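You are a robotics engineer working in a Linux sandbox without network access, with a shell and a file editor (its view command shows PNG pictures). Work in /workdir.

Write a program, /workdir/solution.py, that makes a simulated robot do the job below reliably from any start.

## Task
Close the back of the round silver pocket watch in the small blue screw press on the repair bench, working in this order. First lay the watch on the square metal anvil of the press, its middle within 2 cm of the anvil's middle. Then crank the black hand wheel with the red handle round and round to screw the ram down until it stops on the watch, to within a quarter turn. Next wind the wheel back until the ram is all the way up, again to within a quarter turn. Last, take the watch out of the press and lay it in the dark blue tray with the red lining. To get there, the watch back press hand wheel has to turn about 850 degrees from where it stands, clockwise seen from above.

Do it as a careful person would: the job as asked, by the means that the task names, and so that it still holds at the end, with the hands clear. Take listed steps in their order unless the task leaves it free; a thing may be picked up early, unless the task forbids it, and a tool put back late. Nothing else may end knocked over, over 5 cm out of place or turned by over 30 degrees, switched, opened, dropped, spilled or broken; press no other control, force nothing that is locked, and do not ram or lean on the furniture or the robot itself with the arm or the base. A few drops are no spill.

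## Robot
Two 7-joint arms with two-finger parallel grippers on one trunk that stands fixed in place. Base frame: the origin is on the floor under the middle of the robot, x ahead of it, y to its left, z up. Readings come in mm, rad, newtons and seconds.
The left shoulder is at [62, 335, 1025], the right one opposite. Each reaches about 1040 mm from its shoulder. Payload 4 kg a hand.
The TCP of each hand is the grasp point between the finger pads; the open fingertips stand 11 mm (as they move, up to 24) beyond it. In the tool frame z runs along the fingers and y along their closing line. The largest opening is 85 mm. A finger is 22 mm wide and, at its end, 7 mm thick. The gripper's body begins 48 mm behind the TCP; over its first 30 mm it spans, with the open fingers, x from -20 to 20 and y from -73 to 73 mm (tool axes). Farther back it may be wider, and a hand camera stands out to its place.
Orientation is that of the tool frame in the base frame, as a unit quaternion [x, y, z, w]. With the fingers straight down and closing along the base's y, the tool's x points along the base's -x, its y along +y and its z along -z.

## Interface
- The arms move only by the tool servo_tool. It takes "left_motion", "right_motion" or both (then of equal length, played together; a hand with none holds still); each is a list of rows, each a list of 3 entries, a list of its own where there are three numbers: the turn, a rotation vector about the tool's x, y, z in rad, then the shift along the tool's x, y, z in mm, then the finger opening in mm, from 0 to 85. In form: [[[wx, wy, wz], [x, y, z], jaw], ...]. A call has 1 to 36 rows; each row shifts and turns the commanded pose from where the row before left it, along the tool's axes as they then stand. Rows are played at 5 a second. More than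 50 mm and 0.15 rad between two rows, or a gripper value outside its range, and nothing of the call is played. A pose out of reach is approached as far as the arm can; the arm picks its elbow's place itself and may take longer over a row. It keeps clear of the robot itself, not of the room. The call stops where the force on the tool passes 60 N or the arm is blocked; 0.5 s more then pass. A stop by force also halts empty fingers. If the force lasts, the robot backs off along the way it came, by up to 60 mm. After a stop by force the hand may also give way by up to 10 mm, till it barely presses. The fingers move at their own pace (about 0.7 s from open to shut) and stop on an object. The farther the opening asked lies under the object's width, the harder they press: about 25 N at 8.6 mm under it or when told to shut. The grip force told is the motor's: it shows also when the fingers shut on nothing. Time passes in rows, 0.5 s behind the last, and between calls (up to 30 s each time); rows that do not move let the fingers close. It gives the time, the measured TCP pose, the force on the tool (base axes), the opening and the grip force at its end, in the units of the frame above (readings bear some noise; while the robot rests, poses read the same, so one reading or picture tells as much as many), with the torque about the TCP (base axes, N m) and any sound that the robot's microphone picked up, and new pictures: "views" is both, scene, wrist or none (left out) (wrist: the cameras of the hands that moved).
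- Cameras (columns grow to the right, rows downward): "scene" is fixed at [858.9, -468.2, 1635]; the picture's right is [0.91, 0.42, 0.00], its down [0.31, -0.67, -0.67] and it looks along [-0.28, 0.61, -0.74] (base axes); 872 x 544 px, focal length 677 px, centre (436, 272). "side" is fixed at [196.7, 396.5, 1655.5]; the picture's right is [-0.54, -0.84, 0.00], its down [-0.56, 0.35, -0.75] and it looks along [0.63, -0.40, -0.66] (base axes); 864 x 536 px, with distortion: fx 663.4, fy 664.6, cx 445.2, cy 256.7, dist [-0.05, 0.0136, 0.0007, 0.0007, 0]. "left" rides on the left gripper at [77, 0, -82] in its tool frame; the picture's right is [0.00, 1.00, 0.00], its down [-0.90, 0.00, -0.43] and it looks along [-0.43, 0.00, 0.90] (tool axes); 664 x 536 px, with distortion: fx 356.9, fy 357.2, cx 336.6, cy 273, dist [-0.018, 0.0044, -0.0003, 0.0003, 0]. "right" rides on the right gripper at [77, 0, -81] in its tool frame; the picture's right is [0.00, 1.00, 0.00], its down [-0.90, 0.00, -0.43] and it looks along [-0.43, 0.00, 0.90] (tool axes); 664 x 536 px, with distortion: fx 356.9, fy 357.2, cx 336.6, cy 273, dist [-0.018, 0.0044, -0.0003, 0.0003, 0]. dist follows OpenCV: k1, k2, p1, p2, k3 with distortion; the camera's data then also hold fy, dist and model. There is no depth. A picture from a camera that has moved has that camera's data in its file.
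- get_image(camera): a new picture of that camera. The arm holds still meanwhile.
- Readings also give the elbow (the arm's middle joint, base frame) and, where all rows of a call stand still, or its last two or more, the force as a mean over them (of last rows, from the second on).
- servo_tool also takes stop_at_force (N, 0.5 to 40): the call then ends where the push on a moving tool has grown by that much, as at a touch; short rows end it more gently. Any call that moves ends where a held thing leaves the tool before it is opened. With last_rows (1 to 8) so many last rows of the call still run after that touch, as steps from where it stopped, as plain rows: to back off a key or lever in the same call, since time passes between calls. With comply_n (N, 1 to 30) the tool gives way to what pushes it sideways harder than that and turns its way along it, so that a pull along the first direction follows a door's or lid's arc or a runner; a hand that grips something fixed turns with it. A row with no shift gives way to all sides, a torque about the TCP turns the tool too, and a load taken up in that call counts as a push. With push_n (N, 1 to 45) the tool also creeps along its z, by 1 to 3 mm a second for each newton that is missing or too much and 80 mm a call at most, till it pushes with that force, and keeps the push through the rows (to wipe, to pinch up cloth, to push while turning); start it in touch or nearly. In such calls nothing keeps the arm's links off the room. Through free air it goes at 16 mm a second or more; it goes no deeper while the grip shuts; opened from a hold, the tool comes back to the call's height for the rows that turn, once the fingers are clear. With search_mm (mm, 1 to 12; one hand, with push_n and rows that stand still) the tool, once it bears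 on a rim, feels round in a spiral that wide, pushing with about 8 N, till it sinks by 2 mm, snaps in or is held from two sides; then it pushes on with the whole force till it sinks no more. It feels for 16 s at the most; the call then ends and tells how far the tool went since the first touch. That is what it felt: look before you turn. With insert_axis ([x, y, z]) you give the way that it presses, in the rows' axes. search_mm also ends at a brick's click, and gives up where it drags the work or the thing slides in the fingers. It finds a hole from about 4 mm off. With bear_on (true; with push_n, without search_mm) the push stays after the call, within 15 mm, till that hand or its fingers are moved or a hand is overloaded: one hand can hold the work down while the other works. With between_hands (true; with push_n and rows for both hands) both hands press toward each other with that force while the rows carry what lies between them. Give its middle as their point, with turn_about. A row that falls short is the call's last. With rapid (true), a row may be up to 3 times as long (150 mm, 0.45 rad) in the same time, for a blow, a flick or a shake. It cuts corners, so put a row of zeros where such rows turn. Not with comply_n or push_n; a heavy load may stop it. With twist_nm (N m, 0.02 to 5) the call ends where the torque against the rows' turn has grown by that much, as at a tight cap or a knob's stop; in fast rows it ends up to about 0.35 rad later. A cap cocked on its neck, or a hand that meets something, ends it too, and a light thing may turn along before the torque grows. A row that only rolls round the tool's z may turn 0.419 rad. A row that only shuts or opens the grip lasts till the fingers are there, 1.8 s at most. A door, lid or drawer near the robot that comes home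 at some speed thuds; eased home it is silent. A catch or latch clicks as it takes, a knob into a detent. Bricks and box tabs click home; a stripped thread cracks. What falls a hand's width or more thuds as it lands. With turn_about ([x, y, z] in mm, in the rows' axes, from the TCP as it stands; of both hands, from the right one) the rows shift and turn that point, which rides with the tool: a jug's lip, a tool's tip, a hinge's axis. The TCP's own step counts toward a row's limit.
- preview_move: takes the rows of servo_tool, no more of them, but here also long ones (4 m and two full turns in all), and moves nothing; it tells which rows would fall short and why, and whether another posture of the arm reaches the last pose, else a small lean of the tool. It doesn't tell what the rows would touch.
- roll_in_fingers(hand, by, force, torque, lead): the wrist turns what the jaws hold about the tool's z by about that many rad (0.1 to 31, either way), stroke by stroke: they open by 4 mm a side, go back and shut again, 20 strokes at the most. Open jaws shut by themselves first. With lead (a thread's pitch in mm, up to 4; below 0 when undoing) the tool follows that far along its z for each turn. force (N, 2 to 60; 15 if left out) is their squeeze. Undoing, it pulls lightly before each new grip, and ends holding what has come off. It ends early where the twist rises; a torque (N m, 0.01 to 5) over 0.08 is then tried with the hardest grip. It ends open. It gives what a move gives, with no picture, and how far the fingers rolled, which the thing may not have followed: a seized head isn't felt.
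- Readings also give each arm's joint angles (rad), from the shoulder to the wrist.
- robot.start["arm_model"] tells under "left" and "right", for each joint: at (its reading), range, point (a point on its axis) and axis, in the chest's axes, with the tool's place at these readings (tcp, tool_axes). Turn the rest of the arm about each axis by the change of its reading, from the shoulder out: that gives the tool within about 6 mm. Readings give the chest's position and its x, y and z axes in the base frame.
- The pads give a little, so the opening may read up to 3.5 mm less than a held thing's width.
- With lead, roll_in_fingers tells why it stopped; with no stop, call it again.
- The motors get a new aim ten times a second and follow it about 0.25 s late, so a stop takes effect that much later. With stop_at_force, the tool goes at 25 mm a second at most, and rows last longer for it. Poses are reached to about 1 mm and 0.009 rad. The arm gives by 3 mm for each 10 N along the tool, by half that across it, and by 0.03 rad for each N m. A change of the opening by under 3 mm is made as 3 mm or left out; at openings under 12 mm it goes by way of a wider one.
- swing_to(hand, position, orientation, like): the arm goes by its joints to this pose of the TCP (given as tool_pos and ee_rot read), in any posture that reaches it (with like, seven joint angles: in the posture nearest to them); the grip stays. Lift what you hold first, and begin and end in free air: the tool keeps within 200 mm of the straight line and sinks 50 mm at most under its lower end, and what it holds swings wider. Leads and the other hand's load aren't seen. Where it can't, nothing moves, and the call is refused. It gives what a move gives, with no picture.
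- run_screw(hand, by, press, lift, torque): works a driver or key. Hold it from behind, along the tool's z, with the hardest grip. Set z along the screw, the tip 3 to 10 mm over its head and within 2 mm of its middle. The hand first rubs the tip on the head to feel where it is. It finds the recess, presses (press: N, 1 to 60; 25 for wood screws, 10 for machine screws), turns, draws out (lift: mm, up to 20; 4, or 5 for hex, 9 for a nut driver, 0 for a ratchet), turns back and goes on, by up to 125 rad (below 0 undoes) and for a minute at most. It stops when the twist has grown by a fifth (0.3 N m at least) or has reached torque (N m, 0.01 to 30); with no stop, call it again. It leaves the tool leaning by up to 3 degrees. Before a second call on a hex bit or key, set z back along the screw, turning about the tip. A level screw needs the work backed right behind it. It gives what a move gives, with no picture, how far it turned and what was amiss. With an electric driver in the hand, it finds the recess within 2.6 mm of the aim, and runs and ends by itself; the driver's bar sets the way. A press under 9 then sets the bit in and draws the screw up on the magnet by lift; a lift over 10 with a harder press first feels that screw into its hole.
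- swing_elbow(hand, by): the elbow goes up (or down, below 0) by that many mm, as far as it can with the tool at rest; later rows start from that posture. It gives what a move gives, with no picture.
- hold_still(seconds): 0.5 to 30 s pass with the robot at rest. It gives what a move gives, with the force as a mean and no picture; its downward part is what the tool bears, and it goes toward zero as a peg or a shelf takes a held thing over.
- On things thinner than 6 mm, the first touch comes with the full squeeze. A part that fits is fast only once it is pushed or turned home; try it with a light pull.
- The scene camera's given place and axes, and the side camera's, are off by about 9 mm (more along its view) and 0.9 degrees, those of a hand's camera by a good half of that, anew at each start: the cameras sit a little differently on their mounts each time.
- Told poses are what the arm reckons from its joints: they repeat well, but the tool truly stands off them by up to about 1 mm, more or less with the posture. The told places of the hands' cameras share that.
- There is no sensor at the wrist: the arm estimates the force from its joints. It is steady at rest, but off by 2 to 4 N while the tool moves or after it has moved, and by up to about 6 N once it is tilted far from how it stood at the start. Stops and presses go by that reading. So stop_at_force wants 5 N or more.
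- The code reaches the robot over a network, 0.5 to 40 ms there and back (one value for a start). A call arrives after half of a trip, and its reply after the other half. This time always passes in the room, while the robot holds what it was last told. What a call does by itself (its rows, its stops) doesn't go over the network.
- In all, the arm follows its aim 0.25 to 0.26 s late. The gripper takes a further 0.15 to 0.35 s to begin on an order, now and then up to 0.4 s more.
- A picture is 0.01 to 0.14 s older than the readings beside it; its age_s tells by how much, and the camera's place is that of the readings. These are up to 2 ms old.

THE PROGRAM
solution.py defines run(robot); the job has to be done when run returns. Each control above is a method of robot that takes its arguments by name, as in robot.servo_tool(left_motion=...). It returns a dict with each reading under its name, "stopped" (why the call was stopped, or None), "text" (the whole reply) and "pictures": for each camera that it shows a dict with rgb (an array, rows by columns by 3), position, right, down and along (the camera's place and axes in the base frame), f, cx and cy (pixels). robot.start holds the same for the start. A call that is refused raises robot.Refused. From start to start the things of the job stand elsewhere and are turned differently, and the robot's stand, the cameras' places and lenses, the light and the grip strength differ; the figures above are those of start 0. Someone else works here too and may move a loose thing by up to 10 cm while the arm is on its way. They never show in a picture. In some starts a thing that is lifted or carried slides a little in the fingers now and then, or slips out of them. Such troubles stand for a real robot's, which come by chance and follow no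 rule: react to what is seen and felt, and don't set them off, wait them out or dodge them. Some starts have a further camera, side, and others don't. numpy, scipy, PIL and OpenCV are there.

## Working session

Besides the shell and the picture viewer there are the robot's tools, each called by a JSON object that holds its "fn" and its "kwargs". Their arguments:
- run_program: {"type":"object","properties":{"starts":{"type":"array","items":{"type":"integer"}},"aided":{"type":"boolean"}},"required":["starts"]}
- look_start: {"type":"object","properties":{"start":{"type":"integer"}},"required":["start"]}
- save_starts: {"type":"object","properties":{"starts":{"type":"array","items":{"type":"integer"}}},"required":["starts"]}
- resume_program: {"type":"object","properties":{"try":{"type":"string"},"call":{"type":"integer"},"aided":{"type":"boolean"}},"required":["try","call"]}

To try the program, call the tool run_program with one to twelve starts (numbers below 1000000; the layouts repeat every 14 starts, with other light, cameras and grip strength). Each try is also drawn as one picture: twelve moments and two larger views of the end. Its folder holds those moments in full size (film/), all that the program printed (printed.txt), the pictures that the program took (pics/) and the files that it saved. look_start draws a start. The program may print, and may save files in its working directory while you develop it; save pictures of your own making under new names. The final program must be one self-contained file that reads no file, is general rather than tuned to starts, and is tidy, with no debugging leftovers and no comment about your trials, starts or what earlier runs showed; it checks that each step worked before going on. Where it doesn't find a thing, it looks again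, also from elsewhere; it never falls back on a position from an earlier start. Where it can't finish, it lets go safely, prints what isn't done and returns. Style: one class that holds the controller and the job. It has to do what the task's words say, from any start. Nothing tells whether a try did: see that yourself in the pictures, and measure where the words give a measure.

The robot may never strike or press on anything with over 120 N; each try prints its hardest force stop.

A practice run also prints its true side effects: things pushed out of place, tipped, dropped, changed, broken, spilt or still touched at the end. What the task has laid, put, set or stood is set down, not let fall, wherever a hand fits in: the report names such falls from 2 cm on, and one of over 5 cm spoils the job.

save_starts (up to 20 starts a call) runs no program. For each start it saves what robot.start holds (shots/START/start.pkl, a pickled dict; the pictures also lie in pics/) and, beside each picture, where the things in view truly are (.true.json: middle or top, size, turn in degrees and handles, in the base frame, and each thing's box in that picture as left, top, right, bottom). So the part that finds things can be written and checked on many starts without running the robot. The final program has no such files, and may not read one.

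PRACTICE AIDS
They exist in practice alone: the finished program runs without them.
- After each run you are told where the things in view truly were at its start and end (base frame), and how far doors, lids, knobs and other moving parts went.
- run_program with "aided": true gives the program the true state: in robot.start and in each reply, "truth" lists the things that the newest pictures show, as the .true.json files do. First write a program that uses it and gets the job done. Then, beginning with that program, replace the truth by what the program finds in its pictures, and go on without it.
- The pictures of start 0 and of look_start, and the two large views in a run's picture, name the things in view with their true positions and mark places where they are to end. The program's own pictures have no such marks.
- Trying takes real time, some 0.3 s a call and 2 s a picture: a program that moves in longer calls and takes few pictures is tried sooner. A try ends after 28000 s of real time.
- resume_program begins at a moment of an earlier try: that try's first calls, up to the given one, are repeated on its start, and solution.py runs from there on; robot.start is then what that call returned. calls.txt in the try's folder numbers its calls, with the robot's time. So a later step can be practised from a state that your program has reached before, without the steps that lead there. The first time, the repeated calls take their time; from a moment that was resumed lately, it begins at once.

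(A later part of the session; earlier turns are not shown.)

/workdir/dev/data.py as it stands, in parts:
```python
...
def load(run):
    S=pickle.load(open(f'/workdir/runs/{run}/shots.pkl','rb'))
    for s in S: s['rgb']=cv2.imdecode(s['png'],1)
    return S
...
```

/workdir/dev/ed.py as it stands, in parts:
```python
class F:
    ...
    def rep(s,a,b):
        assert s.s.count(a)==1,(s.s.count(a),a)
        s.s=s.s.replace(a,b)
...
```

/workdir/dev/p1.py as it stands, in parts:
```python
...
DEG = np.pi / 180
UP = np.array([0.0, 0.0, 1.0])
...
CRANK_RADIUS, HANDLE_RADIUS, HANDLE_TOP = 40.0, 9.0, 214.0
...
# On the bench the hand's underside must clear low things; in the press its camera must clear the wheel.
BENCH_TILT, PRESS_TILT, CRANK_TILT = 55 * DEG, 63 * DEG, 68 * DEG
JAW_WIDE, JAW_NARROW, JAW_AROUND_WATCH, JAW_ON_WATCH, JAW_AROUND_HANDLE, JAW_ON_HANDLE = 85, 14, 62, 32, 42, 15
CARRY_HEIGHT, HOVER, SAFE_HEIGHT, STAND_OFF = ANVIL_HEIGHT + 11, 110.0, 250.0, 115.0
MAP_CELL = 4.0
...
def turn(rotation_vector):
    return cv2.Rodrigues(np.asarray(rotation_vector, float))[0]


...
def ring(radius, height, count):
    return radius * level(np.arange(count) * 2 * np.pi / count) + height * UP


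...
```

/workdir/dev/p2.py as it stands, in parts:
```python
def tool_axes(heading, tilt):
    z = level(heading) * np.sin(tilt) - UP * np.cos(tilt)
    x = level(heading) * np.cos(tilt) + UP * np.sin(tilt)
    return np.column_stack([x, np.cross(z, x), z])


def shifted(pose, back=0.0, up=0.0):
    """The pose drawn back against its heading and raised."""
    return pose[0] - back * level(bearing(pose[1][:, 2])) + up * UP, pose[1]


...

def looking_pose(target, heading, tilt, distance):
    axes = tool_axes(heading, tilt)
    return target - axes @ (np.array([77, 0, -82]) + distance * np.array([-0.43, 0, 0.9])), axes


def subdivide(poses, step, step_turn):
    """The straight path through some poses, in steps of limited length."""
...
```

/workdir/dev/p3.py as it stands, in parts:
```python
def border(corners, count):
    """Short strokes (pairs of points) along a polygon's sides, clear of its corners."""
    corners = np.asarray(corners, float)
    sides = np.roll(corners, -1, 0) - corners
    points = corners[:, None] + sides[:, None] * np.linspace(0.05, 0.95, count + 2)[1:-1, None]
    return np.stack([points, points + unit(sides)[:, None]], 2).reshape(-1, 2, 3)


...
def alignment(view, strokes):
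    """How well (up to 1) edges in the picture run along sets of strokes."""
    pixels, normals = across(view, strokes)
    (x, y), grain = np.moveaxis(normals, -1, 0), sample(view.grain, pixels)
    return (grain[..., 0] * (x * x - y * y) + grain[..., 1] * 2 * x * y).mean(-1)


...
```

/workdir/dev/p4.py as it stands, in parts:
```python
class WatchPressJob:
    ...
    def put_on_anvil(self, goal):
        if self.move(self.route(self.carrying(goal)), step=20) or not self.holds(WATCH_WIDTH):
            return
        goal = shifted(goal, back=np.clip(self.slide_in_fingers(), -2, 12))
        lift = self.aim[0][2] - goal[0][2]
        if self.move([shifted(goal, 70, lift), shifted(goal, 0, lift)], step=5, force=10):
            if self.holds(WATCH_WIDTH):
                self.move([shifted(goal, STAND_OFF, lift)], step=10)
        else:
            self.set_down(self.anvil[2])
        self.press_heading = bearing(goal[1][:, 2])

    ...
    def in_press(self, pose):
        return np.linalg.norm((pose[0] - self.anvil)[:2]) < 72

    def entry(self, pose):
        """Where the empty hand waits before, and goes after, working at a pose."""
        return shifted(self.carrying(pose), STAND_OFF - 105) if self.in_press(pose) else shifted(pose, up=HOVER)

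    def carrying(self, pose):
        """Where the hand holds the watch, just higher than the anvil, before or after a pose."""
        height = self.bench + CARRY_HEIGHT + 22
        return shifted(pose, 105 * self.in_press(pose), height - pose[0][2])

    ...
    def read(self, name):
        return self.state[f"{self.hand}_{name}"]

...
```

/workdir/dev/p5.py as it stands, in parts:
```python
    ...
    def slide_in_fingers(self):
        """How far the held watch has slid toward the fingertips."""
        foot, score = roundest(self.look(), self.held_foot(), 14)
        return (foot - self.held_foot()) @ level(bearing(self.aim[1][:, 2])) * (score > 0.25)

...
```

View /workdir/dev/a.png

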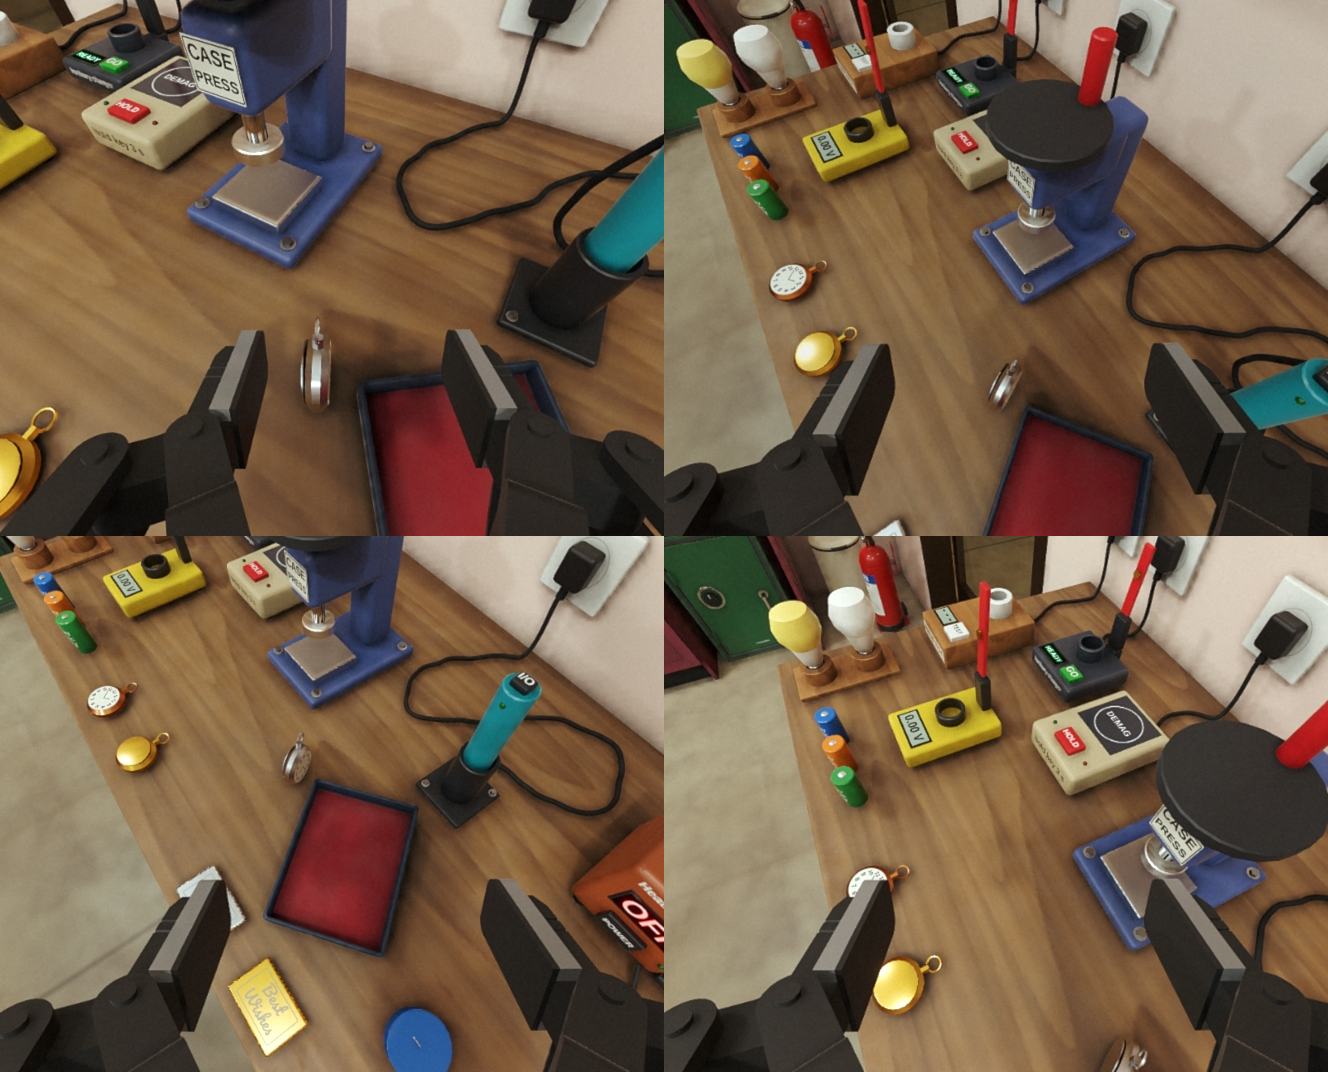

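```bash
cd /workdir/dev; cat > e1.py <<'E'
from ed import F
with F('p1.py') as f:
    f.rep("55 * DEG, 63 * DEG, 68 * DEG","55 * DEG, 65 * DEG, 68 * DEG")
    f.rep("110.0, 250.0, 115.0","110.0, 250.0, 110.0")
with F('p4.py') as f:
    f.rep("np.clip(self.slide_in_fingers(), -2, 12)","np.clip(self.slide_in_fingers(), 0, 12)")
    f.rep("return shifted(self.carrying(pose), STAND_OFF - 105) if self.in_press(pose) else shifted(pose, up=HOVER)","return self.carrying(pose) if self.in_press(pose) else shifted(pose, up=HOVER)")
    f.rep("shifted(pose, 105 * self.in_press(pose)","shifted(pose, STAND_OFF * self.in_press(pose)")
E
python e1.py; cat p1.py p2.py p3.py p4.py p5.py tail.py > final.py; awk 'length>115 {print FILENAME": "FNR": "length": "$0}' p?.py
python - <<'E'
import re,ast,collections,glob,json
s=open('/workdir/dev/final.py').read()
c=collections.Counter(re.findall(r'[A-Za-z_]\w*',s)); t=ast.parse(s)
names=[n.name for n in ast.walk(t) if isinstance(n,ast.FunctionDef)]+[n.id for n in ast.walk(t) if isinstance(n,ast.Name) and isinstance(n.ctx,ast.Store)]
print([n for n in set(names) if c[n]<2])
now=collections.Counter()
for f in glob.glob('/workdir/shots/*/pics/*.true.json'):
    d=json.load(open(f)); d=d if isinstance(d,list) else d.get('things',[])
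    for t in d:
        if 'wheel' in t['name']: now[(t.get('now'),tuple(t.get('shut_open',())))]+=1
print(now)
E
python -m pyflakes final.py; cat fake.py | head -80
```

```text
p2.py: 41: 119:     return [np.vstack(part) * [1, side, 1] for part in (pad, [pad[-1], knuckle], [knuckle, links]) for side in (1, -1)]
p3.py: 89: 117:         return [np.vstack([finger, x[:3] + press[0] @ turn(x[3] * UP).T]) for finger, press in zip(fingers, presses)]
p5.py: 204: 124:                 return angles[np.argmax(red + 0.5 * alignment(view, tops[:, None] + border(ring(HANDLE_RADIUS, 0, 16), 1)))]
['looking_pose', '__init__']
Counter({(180.0, (0.0, 1300.0)): 240})
import sys,pickle,numpy as np
exec(''.join(open(f'p{i}.py').read() for i in range(1,6)))
from st import T
np.set_printoptions(precision=2,suppress=True,linewidth=200)
import os; VERB=os.environ.get('V')
class Fake:
    class Refused(Exception): pass
    def __init__(s,n,rng):
        s.start=pickle.load(open(f'../shots/{n}/start.pkl','rb')); s.arms={h:make_arm(s.start,h) for h in HANDS}; s.rng=rng
        s.q={h:np.array(s.start[h+'_joint angles']) for h in HANDS}; s.gap={h:85 for h in HANDS}; s.ev=[]; s.room=9; s.elbow=1e9; s.dev=0; s.sink=0; s.clear=1e9
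        A,y,W,wy,Y,ty=T(n); s.A,s.yaw=A,y*DEG; s.W=np.r_[W[:2],A[2]-28]; s.bow=(wy+90)*DEG; s.Y=Y; s.ty=ty*DEG
        if rng:
            d=rng.uniform(50,100)*level(rng.uniform(0,7)); 
            if np.linalg.norm((s.W+d-A)[:2])>110: s.W=s.W+d
            d=rng.uniform(50,100)*level(rng.uniform(0,7)); 
            if np.linalg.norm((s.Y+d-A)[:2])>160: s.Y=s.Y+d
        s.held=False; s.angle=s.yaw; s.now=180*DEG
    def state(s,stopped=None):
        r=dict(stopped=stopped)
        for h in HANDS:
            p,R=forward(s.arms[h],s.q[h])[:2]; r.update({h+'_tool_pos':p,h+'_ee_rot':Rotation.from_matrix(R).as_quat(),h+'_joint angles':s.q[h],h+'_finger_gap':s.gap[h]})
        return r
    def swing_to(s,hand,position,orientation,like):
        arm=s.arms[hand]; F=[forward(arm,s.q[hand]+(np.array(like)-s.q[hand])*t) for t in np.linspace(0,1,15)]; P=np.array([f[0] for f in F])
        s.sink=max(s.sink,min(P[0,2],P[-1,2])-P[:,2].min()); s.dev=max(s.dev,np.linalg.norm(P-np.linspace(P[0],P[-1],15),axis=1).max())
        H=np.vstack([f[0]+hand_points(85)@f[1].T for f in F]); L=(H-s.A)@turn(s.yaw*UP); s.clear=min(s.clear,np.maximum(np.hypot(L[:,0],L[:,1])-50,L[:,2]-220).min())
        if VERB and min(P[0,2],P[-1,2])-P[:,2].min()>42: print('  sink',len(s.ev),s.q[hand],np.array(like),P[0],P[-1],P[:,2].min(),file=sys.stderr)
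        s.q[hand]=np.array(like); s.ev.append('s'); return s.state()
    def servo_tool(s,stop_at_force=None,**k):
        h=list(k)[0].split('_')[0]; arm=s.arms[h]; p,R=forward(arm,s.q[h])[:2]; R=Rotation.from_matrix(R).as_matrix(); q=s.q[h]; stop=None
        for w,d,jaw in k[h+'_motion']:
            p1,R1=p+R@d,R@turn(w)
            for pp,RR in subdivide([(p,R),(p1,R1)],8,.03)[1:]:
                for _ in range(3):
                    tcp,tool,pts,hg=forward(arm,q); miss=np.r_[(pp-tcp)/300,turn_of(RR@tool.T)]; J=np.vstack([np.cross(hg,tcp-pts).T/300,hg.T])
                    q=np.clip(q+J.T@np.linalg.solve(J@J.T+3e-4*np.eye(6),miss)+np.random.randn(7)*.0005*(_==0),*arm.limits.T)
                s.room=min(s.room,np.minimum(q-arm.limits[:,0],arm.limits[:,1]-q).min()); s.elbow=min(s.elbow,pts[3,2]-s.A[2]+28)
            p,R=p1,R1
            if jaw==15 and s.gap[h]==17:
                a=bearing(p+4*R[:,2]-s.A); n=s.now-wrap(a-s.angle)
                if not 0<=n<=1055*DEG: stop='force'; break
                s.now,s.angle=n,a
            if jaw==32: s.gap[h]=47; s.held=True
            elif jaw==15: s.gap[h]=17
            else:
                s.gap[h]=jaw
                if s.held:
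                    s.held=False; hd=bearing(R[:,2]); s.W=p-watch_pose(np.zeros(3),hd,np.arccos(-R[2,2]))[0]+2*UP; s.ev.append('|'+h[0]+'%d|'%round(wrap(hd-s.yaw)/DEG)); s.bow=None
        s.q[h]=q
        if VERB and np.minimum(q-arm.limits[:,0],arm.limits[:,1]-q).min()<0.13: print('  room',len(s.ev),q,file=sys.stderr)
        if np.linalg.norm(forward(arm,q)[0]-p)>5: s.ev.append('SHORT')
        return s.state(stop)
cover=masked=lambda *a: None
class J(WatchPressJob):
    def survey(self):
        self.robot.ev.append('[')
        self.overlook(self.anvil,600,310)
        across=np.cross(UP,unit(self.anvil-self.arms[self.hand].shoulder))
        self.overlook(self.anvil+170*across,270,270)
        self.overlook(self.anvil-170*across,270,270)
        self.overlook(self.anvil,160,205,72*DEG)
        self.palettes[self.hand]=0; self.robot.ev.append(']')
    def look(self): pass
    def see_watch(self,*a): return SimpleNamespace(foot=self.robot.W,bow=self.robot.bow)
    def find_watch(self,*a): return self.see_watch()
    def find_tray(self,*a):
        if os.environ.get('ROUND') and not self.tray: list(self.look_round([0]))
        self.tray=SimpleNamespace(middle=self.robot.Y,yaw=self.robot.ty)
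    def see_tray(self,*a): return self.tray
    def map_bench(self,w): pass
    def slide_in_fingers(self): return 0
    def handle_angle(self): return self.robot.angle
    def find_press(self):
        self.anvil,self.yaw=self.robot.A,self.robot.yaw; self.relief = np.zeros((len(MAP_X), len(MAP_Y)), np.float32)
        self.use_hand(min(HANDS, key=lambda hand: np.linalg.norm(self.anvil - self.arms[hand].shoulder)))
import io,contextlib
for n in range(int(sys.argv[1]),int(sys.argv[2])):
    r=Fake(n,np.random.default_rng(n) if len(sys.argv)>3 else None); o=io.StringIO()
    with contextlib.redirect_stdout(o): J(r).run()
    print(n,''.join(r.ev)[1:-1].replace('[ssssss]','.').replace('sss','S'),'room %.2f elb %d dev %d sink %d clr %d'%(r.room,r.elbow,r.dev,r.sink,r.clear),[l for l in o.getvalue().split('\n') if 'Stopped' in l] or '',flush=True)
python3.13: No module named pyflakes
```

```bash
cd /workdir/dev; cat > e2.py <<'E'
from ed import F
with F('p2.py') as f:
    f.rep('''def looking_pose(target, heading, tilt, distance):
    axes = tool_axes(heading, tilt)
    return target - axes @ (np.array([77, 0, -82]) + distance * np.array([-0.43, 0, 0.9])), axes


''','')
    f.rep('''    return [np.vstack(part) * [1, side, 1] for part in (pad, [pad[-1], knuckle], [knuckle, links]) for side in (1, -1)]''',
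'''    parts = pad, [pad[-1], knuckle], [knuckle, links]
    return [np.vstack(part) * [1, side, 1] for part in parts for side in (1, -1)]''')
with F('p3.py') as f:
    f.rep('''        return [np.vstack([finger, x[:3] + press[0] @ turn(x[3] * UP).T]) for finger, press in zip(fingers, presses)]''',
'''        return [np.vstack([finger, x[:3] + press[0] @ turn(x[3] * UP).T])
                for finger, press in zip(fingers, presses)]''')
with F('p5.py') as f:
    f.rep('''                return angles[np.argmax(red + 0.5 * alignment(view, tops[:, None] + border(ring(HANDLE_RADIUS, 0, 16), 1)))]''',
'''                outline = alignment(view, tops[:, None] + border(ring(HANDLE_RADIUS, 0, 16), 1))
                return angles[np.argmax(red + 0.5 * outline)]''')
E
python e2.py; python fake.py 0 14 | cut -c1-120; cat p1.py p2.py p3.py p4.py p5.py harness.py > ../solution.py
```

```text
0 [SSs]|l-10||l-20| room 0.28 elb 444 dev 73 sink 8 clr 63 
1 [SSs]|l-5||l-30| room 0.31 elb 332 dev 107 sink 1 clr 91 
2 .S|r20||r-5| room 0.08 elb 423 dev 56 sink 2 clr 58 
3 [SSs]S|r30||r30| room 0.18 elb 324 dev 83 sink 0 clr 97 
4 [SSs]S|l0||l0| room 0.21 elb 395 dev 70 sink 0 clr 52 
5 .|l-10||l-40| room 0.32 elb 346 dev 103 sink 26 clr 85 
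6 [SSs]|l-10||l-35| room 0.24 elb 299 dev 44 sink 0 clr 95 
7 [SSs]|l5||l-5| room 0.08 elb 443 dev 29 sink 0 clr 105 
8 .S|r30||r30| room 0.26 elb 308 dev 48 sink 14 clr 106 
9 .S|r25|S|r25| room 0.25 elb 366 dev 46 sink 24 clr 89 
10 .S|l-5||l-5| room 0.33 elb 326 dev 122 sink 23 clr 65 
11 [SSs]S|r25|s|r25| room 0.15 elb 300 dev 107 sink 8 clr 54 
12 .|r30||r-45| room 0.10 elb 460 dev 87 sink 26 clr 85 
13 .S|r30|SHORTSHORTSHORTSHORTSHORTSHORTSHORTSHORTSHORTSHORTSHORTSHORTSHORTSHORTSHORTSHORTSHORTSHORTSHORTSHORTSHORTSHORT
```

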